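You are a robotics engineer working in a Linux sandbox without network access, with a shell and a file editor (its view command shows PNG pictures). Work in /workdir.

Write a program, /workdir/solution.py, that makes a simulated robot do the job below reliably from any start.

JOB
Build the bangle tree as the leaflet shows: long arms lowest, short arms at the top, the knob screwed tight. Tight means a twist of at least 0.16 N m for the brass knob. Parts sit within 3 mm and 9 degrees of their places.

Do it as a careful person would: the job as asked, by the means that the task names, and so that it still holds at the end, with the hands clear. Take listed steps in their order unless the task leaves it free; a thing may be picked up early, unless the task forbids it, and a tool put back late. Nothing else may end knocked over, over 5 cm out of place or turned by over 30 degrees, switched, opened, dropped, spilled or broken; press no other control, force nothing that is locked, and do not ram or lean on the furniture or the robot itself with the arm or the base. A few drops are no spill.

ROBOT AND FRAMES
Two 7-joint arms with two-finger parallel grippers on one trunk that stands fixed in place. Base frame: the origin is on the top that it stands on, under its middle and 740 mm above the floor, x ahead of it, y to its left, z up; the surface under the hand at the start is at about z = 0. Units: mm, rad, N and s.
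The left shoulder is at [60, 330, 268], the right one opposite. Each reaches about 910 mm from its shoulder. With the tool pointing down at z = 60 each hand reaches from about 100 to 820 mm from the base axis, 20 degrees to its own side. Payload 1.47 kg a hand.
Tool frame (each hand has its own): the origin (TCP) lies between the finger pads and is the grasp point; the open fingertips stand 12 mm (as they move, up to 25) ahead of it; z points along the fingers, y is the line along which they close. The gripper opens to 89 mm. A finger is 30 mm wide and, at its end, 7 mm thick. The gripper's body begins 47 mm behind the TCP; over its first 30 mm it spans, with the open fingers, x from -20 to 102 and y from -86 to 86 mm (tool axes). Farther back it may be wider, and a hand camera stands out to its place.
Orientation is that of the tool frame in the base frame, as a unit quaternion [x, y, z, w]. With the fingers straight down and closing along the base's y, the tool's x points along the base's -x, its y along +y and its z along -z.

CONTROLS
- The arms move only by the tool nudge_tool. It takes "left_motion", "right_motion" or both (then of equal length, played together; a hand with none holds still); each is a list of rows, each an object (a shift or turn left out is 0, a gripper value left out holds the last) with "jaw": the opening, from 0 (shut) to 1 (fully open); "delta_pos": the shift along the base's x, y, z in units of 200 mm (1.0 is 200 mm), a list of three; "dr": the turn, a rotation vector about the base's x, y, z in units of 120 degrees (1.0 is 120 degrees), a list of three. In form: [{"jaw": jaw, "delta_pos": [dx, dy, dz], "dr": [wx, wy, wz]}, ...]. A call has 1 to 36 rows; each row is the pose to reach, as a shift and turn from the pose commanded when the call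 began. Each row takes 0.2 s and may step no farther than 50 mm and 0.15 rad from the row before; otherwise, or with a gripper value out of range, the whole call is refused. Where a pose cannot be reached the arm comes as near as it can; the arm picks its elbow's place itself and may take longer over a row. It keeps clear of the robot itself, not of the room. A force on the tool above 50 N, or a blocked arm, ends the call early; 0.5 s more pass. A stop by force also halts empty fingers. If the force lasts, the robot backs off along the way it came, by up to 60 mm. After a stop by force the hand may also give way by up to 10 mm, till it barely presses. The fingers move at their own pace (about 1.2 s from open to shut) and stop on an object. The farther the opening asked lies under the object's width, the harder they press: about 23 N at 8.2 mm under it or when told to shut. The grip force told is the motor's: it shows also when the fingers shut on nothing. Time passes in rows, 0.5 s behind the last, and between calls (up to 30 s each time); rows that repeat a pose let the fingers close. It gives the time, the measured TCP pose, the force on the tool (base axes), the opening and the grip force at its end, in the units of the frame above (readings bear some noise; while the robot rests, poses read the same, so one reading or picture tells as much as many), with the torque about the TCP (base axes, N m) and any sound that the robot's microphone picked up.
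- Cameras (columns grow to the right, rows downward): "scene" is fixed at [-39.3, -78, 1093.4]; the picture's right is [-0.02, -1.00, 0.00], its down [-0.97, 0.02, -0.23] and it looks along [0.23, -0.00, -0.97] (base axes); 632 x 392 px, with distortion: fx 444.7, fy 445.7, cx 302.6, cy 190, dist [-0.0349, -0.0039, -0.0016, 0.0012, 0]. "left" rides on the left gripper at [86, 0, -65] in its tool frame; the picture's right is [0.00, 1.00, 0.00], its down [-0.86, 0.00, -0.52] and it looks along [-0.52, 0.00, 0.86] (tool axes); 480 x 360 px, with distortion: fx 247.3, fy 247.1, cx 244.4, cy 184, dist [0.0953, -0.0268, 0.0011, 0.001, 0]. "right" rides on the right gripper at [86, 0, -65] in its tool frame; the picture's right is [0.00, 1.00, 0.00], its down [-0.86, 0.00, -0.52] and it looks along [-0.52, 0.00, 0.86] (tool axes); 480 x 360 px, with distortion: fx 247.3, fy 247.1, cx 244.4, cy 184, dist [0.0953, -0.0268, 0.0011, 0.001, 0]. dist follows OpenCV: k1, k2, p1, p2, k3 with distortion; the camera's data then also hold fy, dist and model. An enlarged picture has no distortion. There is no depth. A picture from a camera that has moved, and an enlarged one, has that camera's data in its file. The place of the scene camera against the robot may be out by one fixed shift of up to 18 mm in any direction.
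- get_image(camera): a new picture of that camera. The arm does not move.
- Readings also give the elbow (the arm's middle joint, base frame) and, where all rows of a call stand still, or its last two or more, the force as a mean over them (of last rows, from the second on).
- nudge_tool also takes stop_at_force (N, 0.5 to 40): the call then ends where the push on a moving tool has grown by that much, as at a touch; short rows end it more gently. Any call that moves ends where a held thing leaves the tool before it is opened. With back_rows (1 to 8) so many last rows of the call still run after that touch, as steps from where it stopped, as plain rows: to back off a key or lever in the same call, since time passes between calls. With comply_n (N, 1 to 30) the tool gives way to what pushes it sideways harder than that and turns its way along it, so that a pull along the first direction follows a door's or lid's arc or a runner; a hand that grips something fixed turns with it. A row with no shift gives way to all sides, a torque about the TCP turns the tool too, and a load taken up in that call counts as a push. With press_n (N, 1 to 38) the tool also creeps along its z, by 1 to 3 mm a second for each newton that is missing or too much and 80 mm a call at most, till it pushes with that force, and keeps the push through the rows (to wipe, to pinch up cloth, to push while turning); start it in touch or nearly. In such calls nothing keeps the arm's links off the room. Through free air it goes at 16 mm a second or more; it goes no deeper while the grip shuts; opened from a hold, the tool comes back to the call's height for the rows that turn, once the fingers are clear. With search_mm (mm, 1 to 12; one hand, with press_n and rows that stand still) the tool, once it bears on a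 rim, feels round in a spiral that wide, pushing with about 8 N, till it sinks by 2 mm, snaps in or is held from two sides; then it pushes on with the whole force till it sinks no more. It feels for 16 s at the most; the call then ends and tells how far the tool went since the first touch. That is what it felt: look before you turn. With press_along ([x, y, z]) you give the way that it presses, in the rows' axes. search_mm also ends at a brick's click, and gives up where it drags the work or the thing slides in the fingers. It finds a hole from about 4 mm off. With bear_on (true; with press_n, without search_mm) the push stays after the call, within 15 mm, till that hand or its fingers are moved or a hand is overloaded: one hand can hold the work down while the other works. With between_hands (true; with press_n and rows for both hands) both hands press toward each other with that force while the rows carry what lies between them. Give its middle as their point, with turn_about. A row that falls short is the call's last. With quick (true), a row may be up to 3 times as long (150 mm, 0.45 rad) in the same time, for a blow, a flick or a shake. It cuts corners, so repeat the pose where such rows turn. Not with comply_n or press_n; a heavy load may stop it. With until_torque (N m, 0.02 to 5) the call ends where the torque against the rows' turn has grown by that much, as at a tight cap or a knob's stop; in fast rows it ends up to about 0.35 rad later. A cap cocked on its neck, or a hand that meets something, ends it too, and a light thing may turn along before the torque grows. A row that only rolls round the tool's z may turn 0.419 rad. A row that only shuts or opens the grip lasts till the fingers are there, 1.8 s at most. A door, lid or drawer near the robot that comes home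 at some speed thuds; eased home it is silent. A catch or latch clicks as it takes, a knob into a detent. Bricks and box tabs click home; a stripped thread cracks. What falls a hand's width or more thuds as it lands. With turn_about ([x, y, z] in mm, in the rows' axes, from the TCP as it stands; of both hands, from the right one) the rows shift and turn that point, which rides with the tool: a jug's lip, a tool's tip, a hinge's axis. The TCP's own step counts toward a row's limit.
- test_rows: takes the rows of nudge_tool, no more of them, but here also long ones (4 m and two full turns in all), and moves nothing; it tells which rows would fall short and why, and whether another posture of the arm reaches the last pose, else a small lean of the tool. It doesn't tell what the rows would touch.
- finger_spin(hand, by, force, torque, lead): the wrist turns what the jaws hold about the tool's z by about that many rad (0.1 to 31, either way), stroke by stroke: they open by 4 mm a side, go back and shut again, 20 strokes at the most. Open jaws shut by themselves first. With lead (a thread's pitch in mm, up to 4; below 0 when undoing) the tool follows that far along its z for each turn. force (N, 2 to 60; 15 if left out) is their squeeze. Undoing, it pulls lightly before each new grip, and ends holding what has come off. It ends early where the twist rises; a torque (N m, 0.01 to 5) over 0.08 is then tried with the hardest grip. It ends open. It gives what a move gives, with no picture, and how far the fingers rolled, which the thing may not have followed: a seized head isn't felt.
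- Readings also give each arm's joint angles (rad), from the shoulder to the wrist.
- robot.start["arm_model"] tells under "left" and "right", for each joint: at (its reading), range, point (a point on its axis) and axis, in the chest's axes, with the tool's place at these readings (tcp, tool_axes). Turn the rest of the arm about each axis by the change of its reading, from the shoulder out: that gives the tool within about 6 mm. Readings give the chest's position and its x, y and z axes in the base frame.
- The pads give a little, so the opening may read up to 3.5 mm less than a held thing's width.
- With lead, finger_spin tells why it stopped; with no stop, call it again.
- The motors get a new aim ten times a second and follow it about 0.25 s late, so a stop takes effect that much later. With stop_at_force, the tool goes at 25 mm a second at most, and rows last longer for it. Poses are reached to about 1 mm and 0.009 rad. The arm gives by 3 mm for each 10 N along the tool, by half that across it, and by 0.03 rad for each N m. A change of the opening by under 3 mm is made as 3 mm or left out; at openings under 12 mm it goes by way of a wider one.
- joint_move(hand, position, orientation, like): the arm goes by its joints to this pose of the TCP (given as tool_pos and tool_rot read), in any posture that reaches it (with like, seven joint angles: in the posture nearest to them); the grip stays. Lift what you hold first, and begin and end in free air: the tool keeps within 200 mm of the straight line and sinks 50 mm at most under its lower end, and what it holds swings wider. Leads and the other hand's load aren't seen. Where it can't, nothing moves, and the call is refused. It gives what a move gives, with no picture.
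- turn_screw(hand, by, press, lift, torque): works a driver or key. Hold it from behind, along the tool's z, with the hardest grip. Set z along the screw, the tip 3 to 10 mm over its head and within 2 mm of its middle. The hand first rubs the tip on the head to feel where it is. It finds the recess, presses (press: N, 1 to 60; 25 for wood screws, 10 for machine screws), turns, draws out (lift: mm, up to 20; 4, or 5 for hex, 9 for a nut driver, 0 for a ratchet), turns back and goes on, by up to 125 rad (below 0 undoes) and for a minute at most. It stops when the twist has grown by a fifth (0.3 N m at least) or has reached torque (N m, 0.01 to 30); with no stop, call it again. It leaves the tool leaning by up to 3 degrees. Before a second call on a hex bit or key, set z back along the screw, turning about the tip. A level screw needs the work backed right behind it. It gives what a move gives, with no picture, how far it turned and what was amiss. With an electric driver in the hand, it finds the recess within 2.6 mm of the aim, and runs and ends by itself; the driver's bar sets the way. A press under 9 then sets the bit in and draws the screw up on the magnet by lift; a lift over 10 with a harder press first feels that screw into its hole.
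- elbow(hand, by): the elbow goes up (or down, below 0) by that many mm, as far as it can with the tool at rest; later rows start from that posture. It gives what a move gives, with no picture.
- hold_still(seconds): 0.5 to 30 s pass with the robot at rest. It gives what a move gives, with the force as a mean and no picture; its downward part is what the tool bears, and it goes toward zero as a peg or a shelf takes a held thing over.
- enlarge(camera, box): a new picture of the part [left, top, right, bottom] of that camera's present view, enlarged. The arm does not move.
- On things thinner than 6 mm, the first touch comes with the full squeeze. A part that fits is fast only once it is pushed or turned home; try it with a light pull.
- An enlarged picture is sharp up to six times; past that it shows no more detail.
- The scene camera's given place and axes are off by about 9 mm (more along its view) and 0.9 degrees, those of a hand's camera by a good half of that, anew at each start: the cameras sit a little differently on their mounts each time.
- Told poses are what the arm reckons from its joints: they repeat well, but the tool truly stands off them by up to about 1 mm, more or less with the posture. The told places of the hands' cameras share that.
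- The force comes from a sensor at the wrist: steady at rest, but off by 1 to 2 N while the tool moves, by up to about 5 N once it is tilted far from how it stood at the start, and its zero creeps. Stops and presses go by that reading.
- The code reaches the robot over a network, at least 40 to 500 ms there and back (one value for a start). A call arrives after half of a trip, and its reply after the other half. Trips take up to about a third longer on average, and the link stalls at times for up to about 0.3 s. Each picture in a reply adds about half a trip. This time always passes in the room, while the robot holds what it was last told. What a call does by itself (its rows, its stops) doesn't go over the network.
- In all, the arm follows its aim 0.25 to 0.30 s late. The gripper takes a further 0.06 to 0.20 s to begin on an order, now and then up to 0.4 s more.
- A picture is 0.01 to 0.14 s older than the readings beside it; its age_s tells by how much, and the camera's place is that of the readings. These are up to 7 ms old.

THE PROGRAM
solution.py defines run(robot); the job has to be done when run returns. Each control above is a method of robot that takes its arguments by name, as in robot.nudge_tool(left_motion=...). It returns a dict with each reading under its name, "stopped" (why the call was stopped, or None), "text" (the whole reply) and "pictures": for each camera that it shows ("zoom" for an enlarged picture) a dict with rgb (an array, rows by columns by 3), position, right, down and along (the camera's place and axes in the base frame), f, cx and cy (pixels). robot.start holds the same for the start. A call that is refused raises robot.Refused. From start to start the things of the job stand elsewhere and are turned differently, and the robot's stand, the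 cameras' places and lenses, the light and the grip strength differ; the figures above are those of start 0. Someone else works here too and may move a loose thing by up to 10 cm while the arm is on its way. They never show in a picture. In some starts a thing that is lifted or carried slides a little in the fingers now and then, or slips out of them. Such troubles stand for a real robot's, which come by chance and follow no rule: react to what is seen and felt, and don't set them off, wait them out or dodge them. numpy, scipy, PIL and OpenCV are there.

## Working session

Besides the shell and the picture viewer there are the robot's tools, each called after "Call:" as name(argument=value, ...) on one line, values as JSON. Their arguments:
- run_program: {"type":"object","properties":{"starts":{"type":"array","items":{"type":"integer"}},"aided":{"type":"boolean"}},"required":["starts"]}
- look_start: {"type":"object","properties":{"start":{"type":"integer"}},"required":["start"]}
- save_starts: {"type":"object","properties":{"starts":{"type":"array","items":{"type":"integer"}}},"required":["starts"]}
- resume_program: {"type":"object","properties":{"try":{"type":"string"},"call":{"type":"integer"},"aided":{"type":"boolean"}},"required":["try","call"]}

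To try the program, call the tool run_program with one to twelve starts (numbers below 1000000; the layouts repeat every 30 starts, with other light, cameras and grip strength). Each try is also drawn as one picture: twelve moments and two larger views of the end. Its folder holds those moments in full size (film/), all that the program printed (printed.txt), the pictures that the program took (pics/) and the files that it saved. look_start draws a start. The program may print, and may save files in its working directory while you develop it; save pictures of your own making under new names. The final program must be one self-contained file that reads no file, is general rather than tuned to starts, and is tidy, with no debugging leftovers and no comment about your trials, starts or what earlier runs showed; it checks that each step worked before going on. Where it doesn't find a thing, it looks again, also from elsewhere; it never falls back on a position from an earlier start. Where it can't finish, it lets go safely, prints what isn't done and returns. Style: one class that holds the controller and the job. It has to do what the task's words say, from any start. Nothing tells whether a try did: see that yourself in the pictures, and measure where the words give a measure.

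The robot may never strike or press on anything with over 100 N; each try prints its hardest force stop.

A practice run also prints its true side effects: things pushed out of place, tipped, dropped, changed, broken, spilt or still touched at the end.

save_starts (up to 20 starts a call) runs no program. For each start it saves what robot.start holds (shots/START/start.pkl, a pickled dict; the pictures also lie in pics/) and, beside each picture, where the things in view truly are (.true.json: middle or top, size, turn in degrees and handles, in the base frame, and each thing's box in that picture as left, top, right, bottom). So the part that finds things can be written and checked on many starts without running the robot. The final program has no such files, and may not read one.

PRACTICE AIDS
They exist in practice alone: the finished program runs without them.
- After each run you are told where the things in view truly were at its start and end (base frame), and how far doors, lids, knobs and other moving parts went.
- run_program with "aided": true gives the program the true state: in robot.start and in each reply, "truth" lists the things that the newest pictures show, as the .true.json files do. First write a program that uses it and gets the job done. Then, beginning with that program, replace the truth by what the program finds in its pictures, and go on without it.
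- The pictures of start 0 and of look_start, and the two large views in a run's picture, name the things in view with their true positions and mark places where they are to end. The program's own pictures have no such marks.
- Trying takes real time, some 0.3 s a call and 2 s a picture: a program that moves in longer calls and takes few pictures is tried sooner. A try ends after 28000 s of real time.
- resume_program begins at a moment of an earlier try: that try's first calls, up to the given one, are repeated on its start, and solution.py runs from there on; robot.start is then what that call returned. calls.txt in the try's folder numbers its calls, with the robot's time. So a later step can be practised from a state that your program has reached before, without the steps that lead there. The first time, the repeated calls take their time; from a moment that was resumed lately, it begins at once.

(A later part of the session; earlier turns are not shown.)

```bash
cd /workdir; wc -l dev/src/*.py; cat dev/src/g_job.py | head -520
```

```text
   59 dev/src/a_geometry.py
  101 dev/src/b_shapes.py
  141 dev/src/c_fit.py
  184 dev/src/d_find.py
   80 dev/src/e_paths.py
  139 dev/src/f_room.py
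  791 dev/src/g_job.py
 1495 total
# ------------------------------------------------------------------ the job

POST_TOP, TREE_RADIUS, SLOT_RADIUS, SLOT_DEPTH, THREAD_DEPTH = 196.0, 122.0, 11.4, 18.0, 7.0
FULL_OPENING, GRASP_ROOM, RELEASE_ROOM = 89.0, 14.0, 9.0
KNOB_TORQUE = 0.23
# Where the hands survey the table from: radius, bearing, height and twist about the arm's base, and lean.
STATIONS = {"left": [(400, 10, 380, -60, -25), (420, -25, 380, 40, -25),
                     *[(440, -50, 330, twist, 0) for twist in (110, 0, -110)], (380, -66, 380, -20, -25)],
            "right": [(340, -90, 360, 90, -10), (380, -75, 380, 0, -25), (400, -40, 380, 70, -25), (400, 0, 380, -60, -25),
                      *[(380, 35, 330, twist, 0) for twist in (-110, 0, 110)], (340, 60, 380, 10, -25)]}
ROBOT = [drum(22, 0, 1100), drum(58, 0, 16),
         *[body + (*base, 0) for base in BASES.values() for body in (drum(63, 0, 10), drum(53, 0, 330))]]
# Costs for choosing among moves: by the margin kept from obstacles, and for a stop on the table on the way.
CROWDING = dict(zip((0, *MARGINS), (100, 6, 2.5, 0.8, 0)))
DETOUR = 2.0


def slots(kind):
    """The four poses of an arm in the axes of its hub."""
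    return [pose(yaw=yaw) @ pose((SLOT_RADIUS + KINDS[kind].length / 2, 0, 22 - SLOT_DEPTH)) for yaw in range(0, 360, 90)]


def tier(hub, arm, height, turn):
    seat = pose((0, 0, height), turn)
    return [(hub, seat), *[(arm, seat @ slot) for slot in slots(arm)]]


# The steps of the leaflet: each part with its pose in the foot's axes.
TREE = [("dish", pose(16 * UP)), *tier("pale hub", "long arm", 56, 0),
        ("spool", pose(78 * UP)), *tier("dark hub", "medium arm", 110, 45),
        ("spool", pose(132 * UP)), *tier("pale hub", "short arm", 164, 0), ("knob", pose(186 * UP))]


def pieces(kind, frame):
    return [carry(frame, piece) for piece in KINDS[kind].shape.pieces]


@lru_cache(None)
def grasps(kind, for_tree):
    """Poses of the tool in the part's axes, as it takes the part and as it holds it, with costs for being less than ideal.

    An arm is taken close to its head for the slot, since a longer lever would turn it between the fingers.
    Just to move it, fingers rolled to one side will do: it rolls with them as they shut.
    """
    about = KINDS[kind]
    places, yaws, leans, rolls = [(0, 0)], range(0, 360, 15), (0, 15, 24, 32, 40, -20), (0,)
    if about.length and for_tree:
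        yaws, leans = (0, 180), (0, 12, 24, -15, -30)
        places = [(36 + more - about.length / 2, more / 10) for more in (0, 6, 12)]
    elif about.length:
        yaws, leans, rolls = (0, 180), (0, 15, 30, 42, -15, -30), (0, -18, 18, -32, 32)
        places = [(place - about.length / 2, cost) for place, cost in ((18, 2), (36, 0.2), (48, 0), (about.length - 12, 1))]
    elif kind == "foot":
        yaws = range(0, 360, 90)
    elif kind == "knob" and for_tree:
        leans = (0,)
    fingers, result = np.vstack(finger_bodies(about.width + GRASP_ROOM)), Record(taking=[], holding=[], costs=[])
    for (place, cost), yaw, lean, roll in product(places, yaws, leans, rolls):
        tool = pose((place, 0, 0), roll=roll) @ tool_pose((0, 0, 0), yaw, lean) @ pose(-tip_lead(about.width) * UP)
        tips = fingers + (tip_lead(about.width) - tip_lead(about.width + GRASP_ROOM)) * UP
        tool = shifted(tool, (about.floor - carry(tool, tips)[:, 2].min()) * UP)
        result.taking.append(tool)
        result.holding.append(pose(17 * UP, roll=-roll) @ shifted(tool, -17 * UP))
        result.costs.append([cost + abs(lean) / 30 + abs(roll) / 5])
    return Record(**{name: np.array(values) for name, values in vars(result).items()})


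class TreeBuilder:
    """Drives the robot through the leaflet. A step that goes wrong raises RuntimeError and is tried again."""

    def __init__(self, robot):
        self.robot, self.reply = robot, robot.start
        self.lenses = {hand: robot.start["pictures"][hand] for hand in BASES}
        self.mounts = {hand: np.eye(4) for hand in BASES}
        self.offsets = {hand: np.eye(4) for hand in BASES}
        self.hand, self.aims, self.barred = "right", {}, []
        self.foot, self.load, self.loose, self.built = None, None, [], []
        self.room, self.table, self.reserved, self.site_ready = stamp(ROBOT), None, stamp([]), False
        self.tight = False

    # -------------------------------------------------------------- moving

    def call(self, control, **arguments):
        try:
            self.reply = getattr(self.robot, control)(**arguments)
        except self.robot.Refused as refusal:
            raise RuntimeError(f"{control} was refused: {refusal}") from refusal

    def tool(self):
        """The working tool's pose, in agreement with the told pose of its camera."""
        result = pose(self.reply[self.hand + "_tool_pos"])
        result[:3, :3] = Rotation.from_quat(self.reply[self.hand + "_tool_rot"]).as_matrix()
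        return result @ self.offsets[self.hand]

    def aim(self):
        return self.aims.get(self.hand, self.tool())

    def force(self):
        return np.array(self.reply[self.hand + "_contact_force"])

    def opening(self):
        return self.reply[self.hand + "_opening"]

    def set_jaws(self, opening):
        self.call("nudge_tool", **{self.hand + "_motion": [{"jaw": min(opening / FULL_OPENING, 1.0)}]})

    def play(self, poses, **options):
        """Takes the tool through the poses, one a row. True if nothing stopped it.

        Rows count from the commanded pose, which the joints follow only roughly. So it is kept track of as
        a running mean of the poses reached.
        """
        for first in range(0, len(poses), 36):
            rows = poses[first:first + 36]
            self.call("nudge_tool", **{self.hand + "_motion": as_rows(self.aim(), rows)}, **options)
            self.aims[self.hand] = between(rows[-1], self.tool(), 1.0 if self.reply["stopped"] else 0.5)
            if self.reply["stopped"]:
                return False
        return True

    def follow(self, *legs):
        """Takes the tool along paths through free air, slowing down between them."""
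        poses = [self.aim()]
        for leg in legs:
            poses += paced([poses[-1], *leg], 40)
        if not self.play(poses[1:]):
            raise RuntimeError(f"the {self.hand} hand was stopped: {self.reply['stopped']}")
        if gap(self.tool(), poses[-1])[0] > 12:
            self.barred.append((self.hand, poses[-1]))
            raise RuntimeError(f"the {self.hand} hand fell short")

    def rise(self, distance):
        if distance > 1:
            self.follow([shifted(self.aim(), distance * UP)])

    def lower(self, goal, force, stride):
        """Goes straight to the goal, feeling for a touch. True if there was none."""
        start = self.aim()
        count = int(gap(start, goal)[0] / stride) + 1
        return self.play([between(start, goal, (i + 1) / count) for i in range(count)], stop_at_force=force)

    def moving_points(self):
        """The surface of the hand and of its load, in the tool's axes."""
        points = tool_skin(round(self.opening()))
        return np.r_[points, carry(self.load.grip, part_skin(self.load.kind))] if self.load else points

    def travel(self, goal):
        """Goes to the goal over everything; near the camera's pole the hand turns only ahead of it."""
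        start, points, heights = self.aim(), self.moving_points(), self.obstacles()[-1]
        for detours in product((0, 130), repeat=2):
            stops = [start, shifted(start, (detours[0], 0, 0)), shifted(goal, (detours[1], 0, 0)), goal]
            legs = [swing(BASES[self.hand], a, b) for a, b in zip(stops, stops[1:]) if a is stops[1] or gap(a, b)[0] > 1]
            path = arch([start, *sum(legs, [])], points, heights)
            if max(tool[2, 3] for tool in path) < 600:
                return self.follow(path[:1], path[1:], [goal])
        self.barred.append((self.hand, goal))
        raise RuntimeError("there is no way past the camera's pole")

    def in_reach(self, stops):
        """Whether the working arm can go through these poses."""
        path = [self.tool()]
        for stop in stops:
            path += swing(BASES[self.hand], path[-1], stop)[::-12][::-1]
        rows = as_rows(self.tool(), path[1:37])
        return "fall short" not in self.robot.test_rows(**{self.hand + "_motion": rows})["text"]

    def station(self, radius, bearing, height, twist, lean=0.0):
        return tool_pose(carry(pose((*BASES[self.hand], height), bearing), (radius, 0, 0)), bearing + twist, lean)

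    def park(self):
        """Takes the working arm to its own side, elbow up."""
        goal = self.station(330, -95 if self.hand == "right" else 95, 400, 0)
        if gap(self.tool(), goal)[0] < 10:
            return
        if self.tool()[2, 3] < 390:
            self.play(paced([self.aim(), shifted(self.aim(), (400 - self.tool()[2, 3]) * UP)], 40))
        self.call("joint_move", hand=self.hand, position=goal[:3, 3].tolist(),
                  orientation=Rotation.from_matrix(goal[:3, :3]).as_quat().tolist(), like=[-1.66, -0.05, 0, 1.8, 0, 1.4, 0])
        self.aims[self.hand] = goal @ self.offsets[self.hand]

    def use(self, hand):
        if hand != self.hand:
            self.park()
            self.hand = hand

    # -------------------------------------------------------------- what is where

    def placed(self, part):
        """The pose of a part in its seat on the tree."""
        return self.foot.frame @ part.seat

    def top_tier(self):
        """The newest hub and its arms, if there is one."""
        hubs = [step for step, part in enumerate(self.built) if "hub" in part.kind]
        return self.built[hubs[-1]:][:5] if hubs else []

    def hub(self):
        return self.top_tier()[0]

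    def forget(self, part):
        self.loose = [other for other in self.loose if other is not part]

    def missing(self):
        known = [part.kind for part in (self.foot, self.load, *self.loose, *self.built) if part]
        return [kind for kind in KINDS if known.count(kind) < KINDS[kind].count]

    def heights(self, without=None):
        standing = [pieces(part.kind, part.frame) for part in (self.foot, *self.loose) if part and part is not without]
        standing += [pieces(part.kind, self.placed(part)) for part in self.built]
        return np.maximum(self.room, stamp(sum(standing, [])))

    def obstacles(self, without=None):
        return grown(self.heights(without))

    def tree_blockers(self, without=None):
        """The bodies of the tree, which hide what is behind them."""
        parts = [(part.kind, self.placed(part)) for part in self.built if part is not without]
        return [(KINDS[kind].shape.bodies, frame) for kind, frame in [("foot", self.foot.frame), *parts]]

    def foot_model(self, with_top=False):
        """The edges of the foot and its post, hidden in places by the parts on it; if asked, with those of the top tier."""
        model = Record(**vars(KINDS["foot"].shape))
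        model.bodies = model.bodies + [faces(piece) for part in self.built for piece in pieces(part.kind, part.seat)]
        for part in self.top_tier() if with_top else []:
            model.points = np.r_[model.points, carry(part.seat, KINDS[part.kind].shape.points)]
            model.tangents = np.r_[model.tangents, KINDS[part.kind].shape.tangents @ part.seat[:3, :3].T]
        return model

    # -------------------------------------------------------------- looking

    def look(self, corners=None):
        """A picture from the working hand, enlarged round these points if any are given."""
        self.call("hold_still", seconds=0.5)
        lens = self.lenses[self.hand]
        size = np.array(lens["rgb"].shape[1::-1], float)
        middle, half = size / 2, size / 2
        if corners is not None:
            camera = Record(frame=self.tool() @ CAMERA @ self.mounts[self.hand], f=lens["f"], centre=(lens["cx"], lens["cy"]))
            pixels = project(camera, corners)[0].clip(0, size)
            half = half * np.clip(max((np.ptp(pixels, axis=0) + 30) / size), 1 / 6, 1)
            middle = np.clip((pixels.min(0) + pixels.max(0)) / 2, half, size - half)
        picture = self.robot.enlarge(camera=self.hand, box=np.r_[middle - half, middle + half].tolist())["pictures"]["zoom"]
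        told = pose(picture["position"])
        told[:3, :3] = Rotation.from_matrix(np.c_[picture["right"], picture["down"], picture["along"]]).as_matrix()
        drift = inv(self.tool()) @ told @ inv(CAMERA)
        self.aims[self.hand], self.offsets[self.hand] = self.aim() @ drift, self.offsets[self.hand] @ drift
        fingers = [faces(body) for body in finger_bodies(self.opening())]
        return Record(rgb=picture["rgb"], f=picture["f"], centre=np.array([picture["cx"], picture["cy"]]), hand=self.hand,
                      frame=told @ self.mounts[self.hand], fields={}, blockers=[(fingers, self.tool())])

    def load_blockers(self):
        return [(KINDS[self.load.kind].shape.bodies, self.tool() @ self.load.grip)]

    def look_down_on(self, place, distance, slant=0.0, across=None):
        """Points the camera at a place, at about that slant and best across the given direction."""
        maps, points, options = self.obstacles(), self.moving_points(), []
        for yaw, lean in product(range(0, 360, 20), (-31, -18, -5, 8)):
            tool = tool_pose((0, 0, 0), yaw, lean)
            tool = shifted(tool, place - carry(tool @ CAMERA, distance * UP))
            cost = self.effort(self.hand, tool) + abs(lean + 31 - slant) / 12 + gap(self.tool(), tool)[1] / 3
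            cost += 0 if across is None else 4 * (tool[:3, 1] @ np.cross(across, UP)) ** 4
            options.append((cost + CROWDING[clearance(maps, carry(tool, points))], tool))
        for cost, tool in sorted(options, key=lambda option: option[0])[:8]:
            if cost < 100 and self.in_reach([tool]):
                self.travel(tool)
                return True
        return False

    def station_views(self, more_twist=0):
        for hand in sorted(BASES, key=lambda hand: hand != self.hand):
            self.use(hand)
            self.set_jaws(14)
            for radius, bearing, height, twist, lean in STATIONS[hand]:
                self.travel(self.station(radius, bearing, height, twist - more_twist * np.sign(twist or 1), lean))
                yield self.look()

    def views_around(self, place):
        """Pictures from above a place, turned so that the fingers hide different parts, then from all over the table."""
        for distance, turn in ((340, 0), (340, 90), (460, 45)):
            if self.look_down_on(place * (1, 1, 0), distance, across=pose(yaw=turn)[:3, 0]):
                yield self.look()
        yield from self.station_views(60)
        yield from self.station_views()

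    def survey(self):
        """Finds the parts and the obstacles, and how the cameras sit on the hands."""
        self.use("left")
        views = list(self.station_views())
        parts = merge([seen for view in views for seen in spot(view, KINDS)])
        if not any(part.kind == "foot" for part in parts):
            views += self.station_views(60)
            parts = merge([seen for view in views for seen in spot(view, KINDS)])
        if not any(part.kind == "foot" for part in parts):
            raise RuntimeError("the foot is nowhere to be seen")
        for _ in range(3):
            for hand, correction in calibrate(views, parts).items():
                self.mounts[hand] = self.mounts[hand] @ correction
                for view in views:
                    view.frame = view.frame @ correction if view.hand == hand else view.frame
        for part in parts:
            sightings = [recognise(view, part.kind, [part.frame], 14) for view in views]
            part.frame = levelled(max(filter(None, sightings), key=lambda seen: seen.merit, default=part).frame)
        self.foot, *self.loose = parts
        for view in views:
            self.take_stock(view, self.missing())
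        room, self.table = map_room(views, [self.foot, *self.loose])
        self.room = np.maximum(self.room, room)
        self.measure_foot()

    def take_stock(self, view, kinds):
        """Notes the loose parts of these kinds in a picture; one in a new place replaces a near one that is gone."""
        view.blockers += self.tree_blockers()
        for seen in merge(spot(view, set(kinds) - {"foot"})):
            others = sorted(self.loose, key=lambda part: gap(part.frame, seen.frame)[0])
            alike = [part for part in others if part.kind == seen.kind and gap(part.frame, seen.frame)[0] < 120]
            if others and gap(others[0].frame, seen.frame)[0] < 16:
                others[0].frame = seen.frame if others[0].kind == seen.kind else others[0].frame
            elif seen.kind in self.missing():
                self.loose.append(seen)
            elif gone := [part for part in alike if not recognise(view, part.kind, [part.frame], 6)]:
                gone[0].frame = seen.frame

    def find_parts(self, place):
        """Looks at what lies round a place, and farther off while a part is missing."""
        for count, view in enumerate(self.views_around(place)):
            self.take_stock(view, self.missing() if count else KINDS)
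            if not self.missing():
                break

    def find_foot(self):
        """Makes sure of where the foot stands, and looks for it if it is gone."""
        foot, model = self.foot, self.foot_model()
        for view in self.views_around(foot.frame[:3, 3]):
            turned = [guess @ pose(yaw=heading(foot.frame[:, 0])) for guess in ring_guesses(view, *KINDS["foot"].rings)]
            for guess in [foot.frame, *turned]:
                frame, score = search(view, model, [guess], 8)
                seen = fit([view], model, frame, ON_TABLE, width=2.5)
                if score > 0.4 and seen.share > 0.55 and seen.count > 60:
                    moved, foot.frame = gap(foot.frame, seen.frame)[0], levelled(seen.frame)
                    self.site_ready &= moved < 20
                    return self.measure_foot()
        raise RuntimeError("the foot is nowhere to be seen")

    def measure_foot(self):
        """Measures the foot from above, and its turn by the top tier or else by the square of the post."""
        foot, model = self.foot, self.foot_model(with_top=True)
        self.use(min(BASES, key=lambda hand: norm(foot.frame[:2, 3] - BASES[hand]) - 150 * (hand == self.hand)))
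        if not self.look_down_on(carry(foot.frame, 130 * UP), 230):
            raise RuntimeError("no pose gives a view of the foot")
        view = self.look(carry(foot.frame, np.r_[drum(95, 0, 20), drum(80, 60, 140)]))
        frame, _ = search(view, self.foot_model(), [foot.frame], 12)
        close = self.look(carry(frame, drum(8, 170, POST_TOP)))
        frame, _ = search(view if self.top_tier() else close, model, [frame @ pose(yaw=turn) for turn in range(-44, 45, 2)], 2)
        seen = fit([view, close], model, frame, (5, 5, 0.1, 0.001, 0.001, 0.1))
        if seen.share < 0.45:
            raise RuntimeError("the foot isn't where it was")
        foot.frame = levelled(seen.frame)

    def check_tree(self):
        """Makes sure, past the held part, that the tree hasn't been moved."""
        model, view = self.foot_model(with_top=True), self.look(carry(self.foot.frame, drum(75, 0, 130)))
        seen = fit([view], model, self.foot.frame, (2, 2, 1, 0.002, 0.002, 0.02), self.load_blockers(), width=2.5)
        if seen.share < 0.4:
            raise RuntimeError("the tree isn't where it was")

    def measure(self, part):
        """Measures a part on the table from where the hand is. True if it lies about as it was thought to."""
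        about = KINDS[part.kind]
        model = self.foot_model() if part is self.foot else about.shape
        view = self.look(carry(part.frame, model.corners * (1.2, 1.2, 1)))
        view.blockers += [] if part is self.foot else self.tree_blockers()
        turns = (0, 180, -4, 176, 4, 184) if about.length else about.turns if "hub" in part.kind else (0,)
        frame, _ = search(view, model, [levelled(part.frame) @ pose(yaw=turn) for turn in turns], 6)
        seen = fit([view], model, frame, (5, 5, 1, 0.001, 0.001, 0.1))
        if seen.share < 0.55:
            self.forget(part)
            raise RuntimeError(f"the {part.kind} isn't where it was")
        turn = heading((inv(part.frame) @ seen.frame)[:, 0])
        turn = turn if about.length else wrap(turn, 90) * ("hub" in part.kind)
        before, part.frame = part.frame, pose(seen.frame[:3, 3], heading(part.frame[:, 0]) + turn)
        return gap(before, part.frame)[0] < 4 and abs(turn) < 6

    def measure_load(self, *corners):
        """Measures how the held part sits in the fingers, in a picture that also shows these corners."""
        part, about = self.load, KINDS[self.load.kind]
        view = self.look(np.vstack([carry(self.tool() @ part.grip, about.shape.corners), *corners]))
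        held = self.tool() @ part.grip
        spread = (0.08, 0.5, 1.5, 0.001, 0.03, 0.001) if about.length else (1, 1, 1, 0.01, 0.01, 0.05)
        spread = (0.3, 0.3, 1, 0.001, 0.001, 0.05) if part.kind == "knob" else spread
        seen = fit([view], about.shape, held, spread, self.tree_blockers(), width=2)
        if seen.share < (0.35 if about.length else 0.48):
            raise RuntimeError(f"the {part.kind} has shifted in the fingers")
        if not about.length and "hub" not in part.kind:
            seen.frame = seen.frame @ pose(yaw=-heading((inv(held) @ seen.frame)[:, 0]))
        part.grip = inv(self.tool()) @ seen.frame
        view.blockers += self.load_blockers()
        return view

    def sight(self, height):
        """Looks at the held part and its seat from both sides, at that height. Returns the tool's pose at the seat."""
        part, maps, views = self.load, self.obstacles(), []
        if KINDS[part.kind].length or part.kind == "knob":
            model, target, blockers = KINDS[self.hub().kind].shape, self.placed(self.hub()), self.tree_blockers(self.hub())
            focus = model.corners
        else:
            model, target, blockers, focus = self.foot_model(), self.foot.frame, [], drum(10, POST_TOP - 70, POST_TOP)
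        seat = self.placed(part) @ inv(part.grip)
        for side in (-55, 55):
            stop = shifted(seat, height * UP + seat[:3, 1] * side)
            if clearance(maps, carry(stop, self.moving_points())):
                self.follow([stop])
                views.append(self.measure_load(carry(target, focus)))
        found = fit(views, model, target, (1, 1, 0.5, 0.001, 0.001, 0.01), blockers)
        if found.share < 0.5:
            raise RuntimeError("the tree isn't where it was")
        return found.frame @ inv(target) @ self.placed(part) @ inv(part.grip)

    def check_seat(self, view, part):
        """Whether the picture shows the part in its place on the tree; notes how a hub is turned."""
        about, frame, blockers = KINDS[part.kind], self.placed(part), self.tree_blockers(part)
        guesses = [frame]
        if about.length:
            rim = pose((29 - SLOT_RADIUS - about.length / 2, 0, 0))
            guesses = [frame @ rim @ pose(pitch=droop) @ inv(rim) for droop in range(8)]
        guess, _ = search(view, about.shape, guesses, 1, blockers)
        seen = fit([view], about.shape, guess, (1, 1, 1, 0.01, 0.02, 0.05), blockers)
        if "hub" in part.kind and seen.share > 0.5:
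            part.seat = pose(part.seat[:3, 3], heading((inv(self.foot.frame) @ seen.frame)[:, 0]))
        inner_end = (-about.length / 2, 0, 0)
        return seen.share > 0.5 and norm(carry(frame, inner_end) - carry(seen.frame, inner_end)) < 2.8

    def inspect_tree(self, slant):
        """Looks at the tree from aside, and notes where it stands. True if the newest part is in its place."""
        foot, model, newest = self.foot, self.foot_model(), self.built[-1]
        across = self.placed(newest)[:3, 0] if KINDS[newest.kind].length else None
        self.look_down_on(carry(foot.frame, (60 + newest.seat[2, 3] / 2) * UP), 230, slant, across)
        view = self.look(carry(foot.frame, np.r_[drum(80, 0, 16), drum(115, 60, 90), ring(75, POST_TOP + 17)]))
        frame, _ = search(view, model, [foot.frame], 12)
        seen = fit([view], model, frame, (3, 3, 0.7, 0.001, 0.001, 0.002))
        if seen.share < 0.5:
            return False
        foot.frame = pose((*seen.frame[:2, 3], 0), heading(foot.frame[:, 0]))
        view.frame = shifted(view.frame, -seen.frame[2, 3] * UP)
        if KINDS[newest.kind].length:
            self.check_seat(view, self.hub())
        return self.check_seat(view, newest)

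    # -------------------------------------------------------------- planning

    def is_barred(self, hand, tool):
        return any(hand == other and norm(tool[:3, 3] - bad[:3, 3]) < 15 and gap(tool, bad)[1] < 0.2 for other, bad in self.barred)

    def effort(self, hand, tool):
        return strain(hand, tool) + 100 * self.is_barred(hand, tool)

    def rate(self, part, frames, choices, room, maps):
        """The cost of the tool's pose, by the part's frame, the grasp and the hand, with the fingers open by `room`."""
        points, known = tool_skin(round(KINDS[part.kind].width + room)), {}

        def cost(tool):
            key = (tool.round(2) + 0.0).tobytes()
            if key not in known:
                efforts = np.array([self.effort(hand, tool) for hand in BASES])
                known[key] = efforts + (CROWDING[clearance(maps, carry(tool, points))] if efforts.min() < 100 else 0)
            return known[key]

        return np.array([[cost(frame @ grasp) for grasp in choices] for frame in frames]).reshape(-1, len(choices), len(BASES))

    def plans(self, part, goals, for_tree, extra=0.0):
        """Ways to bring the part to one of the goals, which may have extra costs."""
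        ways, maps, hands = grasps(part.kind, for_tree), self.obstacles(part), list(BASES)
        costs = ways.costs + [1.5 * (hand != self.hand) for hand in hands]
        costs = costs + self.rate(part, [part.frame], ways.taking, GRASP_ROOM, maps)[0]
        best = np.argsort(costs.min(1))[:None if for_tree else 30]
        costs = costs[best] + self.rate(part, goals, ways.holding[best], RELEASE_ROOM, maps) + np.reshape(extra, (-1, 1, 1))
        return [Record(cost=costs[goal, way, hand], part=part, goal=goals[goal], taking=ways.taking[best[way]],
                       holding=ways.holding[best[way]], hand=hands[hand], for_tree=for_tree)
                for goal, way, hand in np.argwhere(costs < 100)]

    def spots(self, part):
        """Poses on the bare table, clear of everything and of the tree to come, where the part could be put down."""
        free = self.table & (self.heights(part) == 0) & (self.reserved == 0)
        margins = CELL * cv2.distanceTransform(free.astype(np.uint8), cv2.DIST_L2, 5)
        places = [np.array(place, float) for place in product(range(120, 600, 20), range(-900, 700, 20))]
        places = [place for place in places if 220 < base_distance(place) < 600 and margins[cells(place)] > 28]
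        step, chosen, result = 45 if KINDS[part.kind].length else 90, [], []
        for place in sorted(places, key=lambda place: norm(place - self.foot.frame[:2, 3]) - 4 * min(margins[cells(place)], 80)):
            if len(chosen) < 25 and all(norm(place - other) > 65 for other in chosen):
                frames = [pose((*place, 0), heading(part.frame[:, 0]) + turn) for turn in range(0, 360, step)]
                frames = [frame for frame in frames if margins[cells(carry(frame, part_skin(part.kind)))].min() > 16]
                chosen, result = chosen + [place] * bool(frames), result + frames
        return result

    def detours(self, part, giving):
        """Ways to put the part down where it is easier to take, given the costs at the tree by grasp and hand."""
        spots, ways = self.spots(part), grasps(part.kind, True)
        maps = grown(np.maximum(self.heights(part), self.reserved))
        onward = (ways.costs + giving + self.rate(part, spots, ways.taking, GRASP_ROOM, maps)).min((1, 2))
        lengths = np.array([gap(spot, part.frame)[0] + gap(spot, self.foot.frame)[0] for spot in spots])
        return self.plans(part, spots, False, onward + lengths / 600 + DETOUR)

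    def choose(self, plans, limit=100):
        """The best of the plans that the arms can carry out, or None. Poses out of reach are barred."""
        tries = 0
        for plan in sorted(plans, key=lambda plan: plan.cost):
            take, give = plan.part.frame @ plan.taking, plan.goal @ plan.holding
            if plan.cost > limit or tries > 15:
                break
            if self.is_barred(plan.hand, take) or self.is_barred(plan.hand, give):
                continue
            self.use(plan.hand)
            over, above = shifted(take, 100 * UP), shifted(give, max(POST_TOP + 20 - plan.goal[2, 3], 40) * UP)
            if self.in_reach([over, take, over, above, give]):
                return plan
            self.barred.append((plan.hand, give if self.in_reach([over, take]) else take))
            tries += 1
        return None

    def choose_site(self):
        """Where to build: where the foot stands if a hand gets all round it there, else the nearest such place.
```

```bash
cd /workdir; sed -n 520,800p dev/src/g_job.py
```

```text
        """Where to build: where the foot stands if a hand gets all round it there, else the nearest such place.

        A foot that is moved anyway is also turned, so that no slot of the lowest hub faces the arm's base.
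        """
        here = self.foot.frame[:2, 3]
        places = here + np.array(list(product(range(-300, 301, 10), repeat=2)), float)
        margins = CELL * cv2.distanceTransform((self.room == 0).astype(np.uint8), cv2.DIST_L2, 5)[cells(places)]
        radii = base_distance(places)
        lengths = norm(places - here, axis=1)
        costs = (np.maximum(0, 335 - radii) / 14) ** 2 + (np.maximum(0, radii - 480) / 30) ** 2 + (np.maximum(0, 175 - margins) / 16) ** 2
        costs += lengths / 60 + 6 * (lengths > 0) + 100 * (places[:, 0] < 200)
        for share in np.linspace(0.3, 1, 8):
            stops = here + share * (places - here)
            costs += 100 * (lengths > 0) * (cv2.erode((self.table & (self.room == 0)).astype(np.uint8), disc(40))[cells(stops)] == 0)
        for part in self.loose:
            along = np.clip((places - here) @ (part.frame[:2, 3] - here) / np.maximum(lengths, 1) ** 2, 0, 1)
            size = norm(KINDS[part.kind].shape.corners[:, :2], axis=1).max()
            costs += 1.5 * (norm(here + along[:, None] * (places - here) - part.frame[:2, 3], axis=1) < 90 + size)
        site, turn = places[costs.argmin()], heading(self.foot.frame[:, 0])
        if lengths[costs.argmin()] > 0:
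            turn += wrap(heading(min((site - base for base in BASES.values()), key=norm)) + 45 - turn, 90)
        return pose((*site, 0), turn)

    def in_the_way(self, part, way):
        """Whether the part lies on the foot's way or under the tree to come, or would be hard to take beside it."""
        points = carry(part.frame, part_skin(part.kind))
        if clearance(way, points) < 8 or part.kind != "dish" and clearance(grown(self.reserved), points) < 4:
            return True
        ways, maps = grasps(part.kind, True), [grown(np.maximum(self.heights(part), more)) for more in (0, self.reserved)]
        now, later = ((ways.costs + self.rate(part, [part.frame], ways.taking, GRASP_ROOM, heights)).min() for heights in maps)
        return part.kind != "dish" and later > min(now, 100) + 2.5

    # -------------------------------------------------------------- handling

    def holding(self):
        return abs(self.opening() - self.load.width) < 4

    def take(self, plan):
        """Grips the part. False if it lies otherwise than planned for."""
        part, about = plan.part, KINDS[plan.part.kind]
        self.set_jaws(about.width + GRASP_ROOM)
        self.travel(shifted(part.frame @ plan.taking, 55 * UP))
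        if not self.measure(part):
            return False
        goal = levelled(part.frame) @ plan.taking
        self.follow([shifted(goal, 35 * UP)])
        if not self.lower(goal, 6, 5):
            self.barred.append((self.hand, goal))
            raise RuntimeError(f"the fingers met something at the {part.kind}")
        self.set_jaws(0)
        self.forget(part)
        part.width = self.opening()
        if not -4.6 < part.width - about.width < (10 if about.length and not plan.for_tree else 2.5):
            self.set_jaws(about.width + GRASP_ROOM)
            raise RuntimeError(f"the fingers missed the {part.kind}")
        error = to_vector(inv(self.tool()) @ part.frame @ plan.taking)
        part.grip = from_vector(error * (1, 0, 1, 0, 1, 0)) @ inv(plan.holding)
        self.load = part
        if part is not self.foot:
            self.draw_out()
        return True

    def draw_out(self):
        """Draws the held part out from under the tree's arms, if it lies there."""
        points = carry(self.load.frame, part_skin(self.load.kind))
        tree = stamp([piece for part in self.built[2:] for piece in pieces(part.kind, self.placed(part))])
        if clearance(grown(tree), points) < 4:
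            points = (points - self.foot.frame[:3, 3]) * (1, 1, 0)
            outward, raised = points.mean(0) / norm(points.mean(0)), shifted(self.aim(), 14 * UP)
            self.follow([raised], [shifted(raised, (TREE_RADIUS - (points @ outward).min()) * outward)])

    def release(self):
        self.set_jaws(max(self.load.width, KINDS[self.load.kind].width) + RELEASE_ROOM)
        self.load = None
        self.rise(30)

    def set_down(self, place, height=20.0):
        """Puts the held part on the table, feeling its way down from that height."""
        part = self.load
        goal = levelled(place) @ inv(part.grip)
        self.travel(shifted(goal, height * UP))
        if height <= 20 or self.lower(shifted(goal, 20 * UP), 4, 5):
            self.lower(shifted(goal, -2 * UP), 4, 2)
        if self.tool()[2, 3] > goal[2, 3] + 14:
            self.barred.append((self.hand, goal))
            raise RuntimeError(f"the {part.kind} met something on the table")
        part.frame = levelled(self.tool() @ part.grip)
        self.loose.append(part)
        self.release()

    def put_back(self):
        """Puts the held part down where it came from, or else at a free spot; the tree may stand anywhere."""
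        part, maps, grasp, height = self.load, self.obstacles(), inv(self.load.grip), POST_TOP + 15
        places = [levelled(part.frame), *self.spots(part)]
        costs = self.rate(part, places, [grasp], RELEASE_ROOM, maps)[:, 0, list(BASES).index(self.hand)]
        costs[0] += -2 if clearance(maps, carry(places[0], part_skin(part.kind))) else 100
        for index in np.argsort(costs)[:10]:
            if costs[index] < 90 and self.in_reach([shifted(places[index] @ grasp, height * UP), places[index] @ grasp]):
                return self.set_down(places[index], height)
        raise RuntimeError(f"there is no place to put the {part.kind} down")

    def move_foot(self, site):
        """Carries the foot by its post, just clear of the table."""
        plan = self.choose(self.plans(self.foot, [site @ pose(yaw=turn) for turn in (0, -12, 12)], False, (0, 1, 1)))
        if not plan:
            raise RuntimeError("no way was found to move the foot")
        if self.take(plan):
            try:
                self.follow([shifted(self.aim(), 10 * UP)], [shifted(plan.goal @ inv(self.foot.grip), 10 * UP)])
            finally:
                self.lower(shifted(self.aim(), -13 * UP), 6, 1)
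                self.foot.frame = levelled(self.tool() @ self.foot.grip)
                self.release()
            self.measure_foot()

    def prepare_site(self):
        """Clears the place where the tree is to stand and, if the foot has to be moved there, its way."""
        site = self.choose_site() if len(self.built) < 3 else self.foot.frame
        moving = bool(gap(site, self.foot.frame)[0] > 5)
        way = stamp([np.r_[carry(site, drum(76, 0, 50)), carry(self.foot.frame, drum(76, 0, 50))]] * moving)
        tree = [piece for kind, seat in [("foot", np.eye(4)), *TREE] for piece in pieces(kind, site @ seat)]
        self.reserved = np.maximum(way, stamp(tree + [carry(site, drum(118, 0, 90))] * moving))
        giving = [strain(hand, tool_pose((*site[:2, 3], 150), heading(site[:2, 3] - base))) for hand, base in BASES.items()]
        for _ in self.loose[:]:
            parts = [part for part in self.loose if self.in_the_way(part, grown(way))]
            plan = next(filter(None, (self.choose(self.detours(part, giving)) for part in parts)), None)
            if not plan:
                break
            if self.take(plan):
                self.set_down(plan.goal)
        if moving:
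            if any(clearance(grown(way), carry(part.frame, part_skin(part.kind))) < 4 for part in self.loose):
                raise RuntimeError("the foot's way can't be cleared")
            self.move_foot(site)
        self.site_ready = gap(site, self.foot.frame)[0] < 10

    def press_down(self, height, stride):
        """Goes down to that height, and after each touch gives way to what pushes sideways. True if it got there."""
        rest = self.force()
        for _ in range(3):
            if self.lower(shifted(self.aim(), (height - self.aim()[2, 3]) * UP), 3, stride):
                return True
            if not self.holding():
                break
            push = (self.force() - rest) * (1, 1, 0)
            self.play([shifted(self.aim(), 0.6 * push / max(norm(push), 1) + UP)])
            stride = min(stride, 2)
        return False

    def insert(self):
        """Lowers the held part over the post or into its slot; where it sticks, tries again a little to the side."""
        part, length = self.load, KINDS[self.load.kind].length
        depth = SLOT_DEPTH if length else POST_TOP - part.seat[2, 3]
        hover, bottom = depth + (22 if length else 14), THREAD_DEPTH * (part.kind == "knob")
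        seat = self.placed(part) @ inv(part.grip)
        self.travel(shifted(seat, max(hover, POST_TOP + 14 - part.seat[2, 3]) * UP))
        if length:
            self.check_tree()
            self.follow([shifted(seat, hover * UP)])
        for bias in (0, 0.9, -0.9):
            aim = self.sight(hover)
            aim = shifted(aim, bias * np.cross(aim[:3, 1], UP))
            self.follow([shifted(aim, (hover - 4) * UP)], [shifted(aim, (depth + 5) * UP)])
            self.follow([shifted(aim, (depth + 1.5) * UP)])
            stages = [(depth - 20, 1.2), (4, 5)] if depth > 30 else [(bottom + 3, 1.2)]
            if all(self.press_down(aim[2, 3] + height, stride) for height, stride in stages):
                if self.lower(shifted(self.aim(), (-4.5 if length else -8) * UP), 4, 1) and not length:
                    raise RuntimeError(f"nothing bears the {part.kind}")
            if not self.holding():
                return
            if length:
                self.measure_load()
            above = carry(self.tool() @ part.grip, (-length / 2, 0, 0))[2] - part.seat[2, 3] - bottom
            if above < (2 if length or bottom else 5):
                return self.check_tree() if length else None
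            self.rise(aim[2, 3] + hover - self.aim()[2, 3])
        raise RuntimeError(f"the {part.kind} doesn't go into its place")

    def screw_down(self):
        """Spins the knob down its thread. True once it is tight."""
        for _ in range(6):
            self.call("finger_spin", hand=self.hand, by=31, force=20, torque=KNOB_TORQUE, lead=1.0)
            self.aims[self.hand] = self.tool()
            if self.reply["stopped"]:
                break
        return "torque asked" in (self.reply["stopped"] or "")

    # -------------------------------------------------------------- the job

    def add(self, kind, seat):
        """Does one step of the leaflet, or first moves its part to where that can be done."""
        parts = [part for part in self.loose if part.kind == kind]
        seats = [seat @ pose(yaw=yaw) for yaw in range(0, 360, 90 if "hub" in kind else 15)]
        if KINDS[kind].length:
            seats = [self.hub().seat @ slot for slot in slots(kind)]
            seats = [seat for seat in seats if all(gap(seat, part.seat)[0] > 20 for part in self.built)]
        goals = [self.foot.frame @ seat for seat in seats]
        plans = [plan for part in parts for plan in self.plans(part, goals, True)]
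        plan = self.choose(plans, 7)
        if parts and not plan:
            giving = self.rate(parts[0], goals, grasps(kind, True).holding, RELEASE_ROOM, self.obstacles()).min(0)
            if kind == "long arm" and giving.min() >= 100:
                return self.move_foot(self.foot.frame @ pose(yaw=45))
            plan = self.choose(plans + [plan for part in parts for plan in self.detours(part, giving)])
        if not plan:
            raise RuntimeError(f"no way was found to bring a {kind} to its place")
        if not self.take(plan):
            return
        if not plan.for_tree:
            return self.set_down(plan.goal)
        plan.part.seat = inv(self.foot.frame) @ plan.goal
        self.insert()
        tight = kind != "knob" or self.holding() and self.screw_down()
        self.release()
        self.built.append(plan.part)
        if not any(self.inspect_tree(slant) for slant in (39, 15, 28)):
            self.built.pop()
            raise RuntimeError(f"the {kind} isn't in its place")
        self.tight = tight

    def recover(self):
        """After a setback gets the hand free and empty, and looks at what has changed."""
        place = self.tool()[:3, 3]
        self.rise(270 - place[2])
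        if self.load and self.holding():
            self.put_back()
        self.load = None
        self.set_jaws(14)
        if self.foot:
            self.find_foot()
            self.find_parts(place)

    def advance(self):
        if not self.foot:
            self.survey()
            if self.missing():
                self.find_parts(self.foot.frame[:3, 3])
        elif not self.site_ready:
            self.prepare_site()
        else:
            self.add(*TREE[len(self.built)])

    def build(self):
        troubled, tries = False, [0] * len(TREE)
        while len(self.built) < len(TREE) and tries[len(self.built)] < 12:
            tries[len(self.built)] += 1
            try:
                if troubled:
                    self.recover()
                troubled = False
                self.advance()
            except RuntimeError as setback:
                print("Setback:", setback)
                troubled = True
        self.finish()

    def finish(self):
        """Lets go of what is held, clears the hands and tells what isn't done."""
        try:
            if self.load and self.holding():
                self.set_down(self.load.frame)
            self.park()
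        except RuntimeError as setback:
            print("Setback:", setback)
        if len(self.built) < len(TREE):
            print("Not done; not on the tree:", ", ".join(kind for kind, _ in TREE[len(self.built):]))
        else:
            print("The tree is built and its knob is tight." if self.tight else "Not done: the knob isn't tight.")


def run(robot):
    TreeBuilder(robot).build()
```

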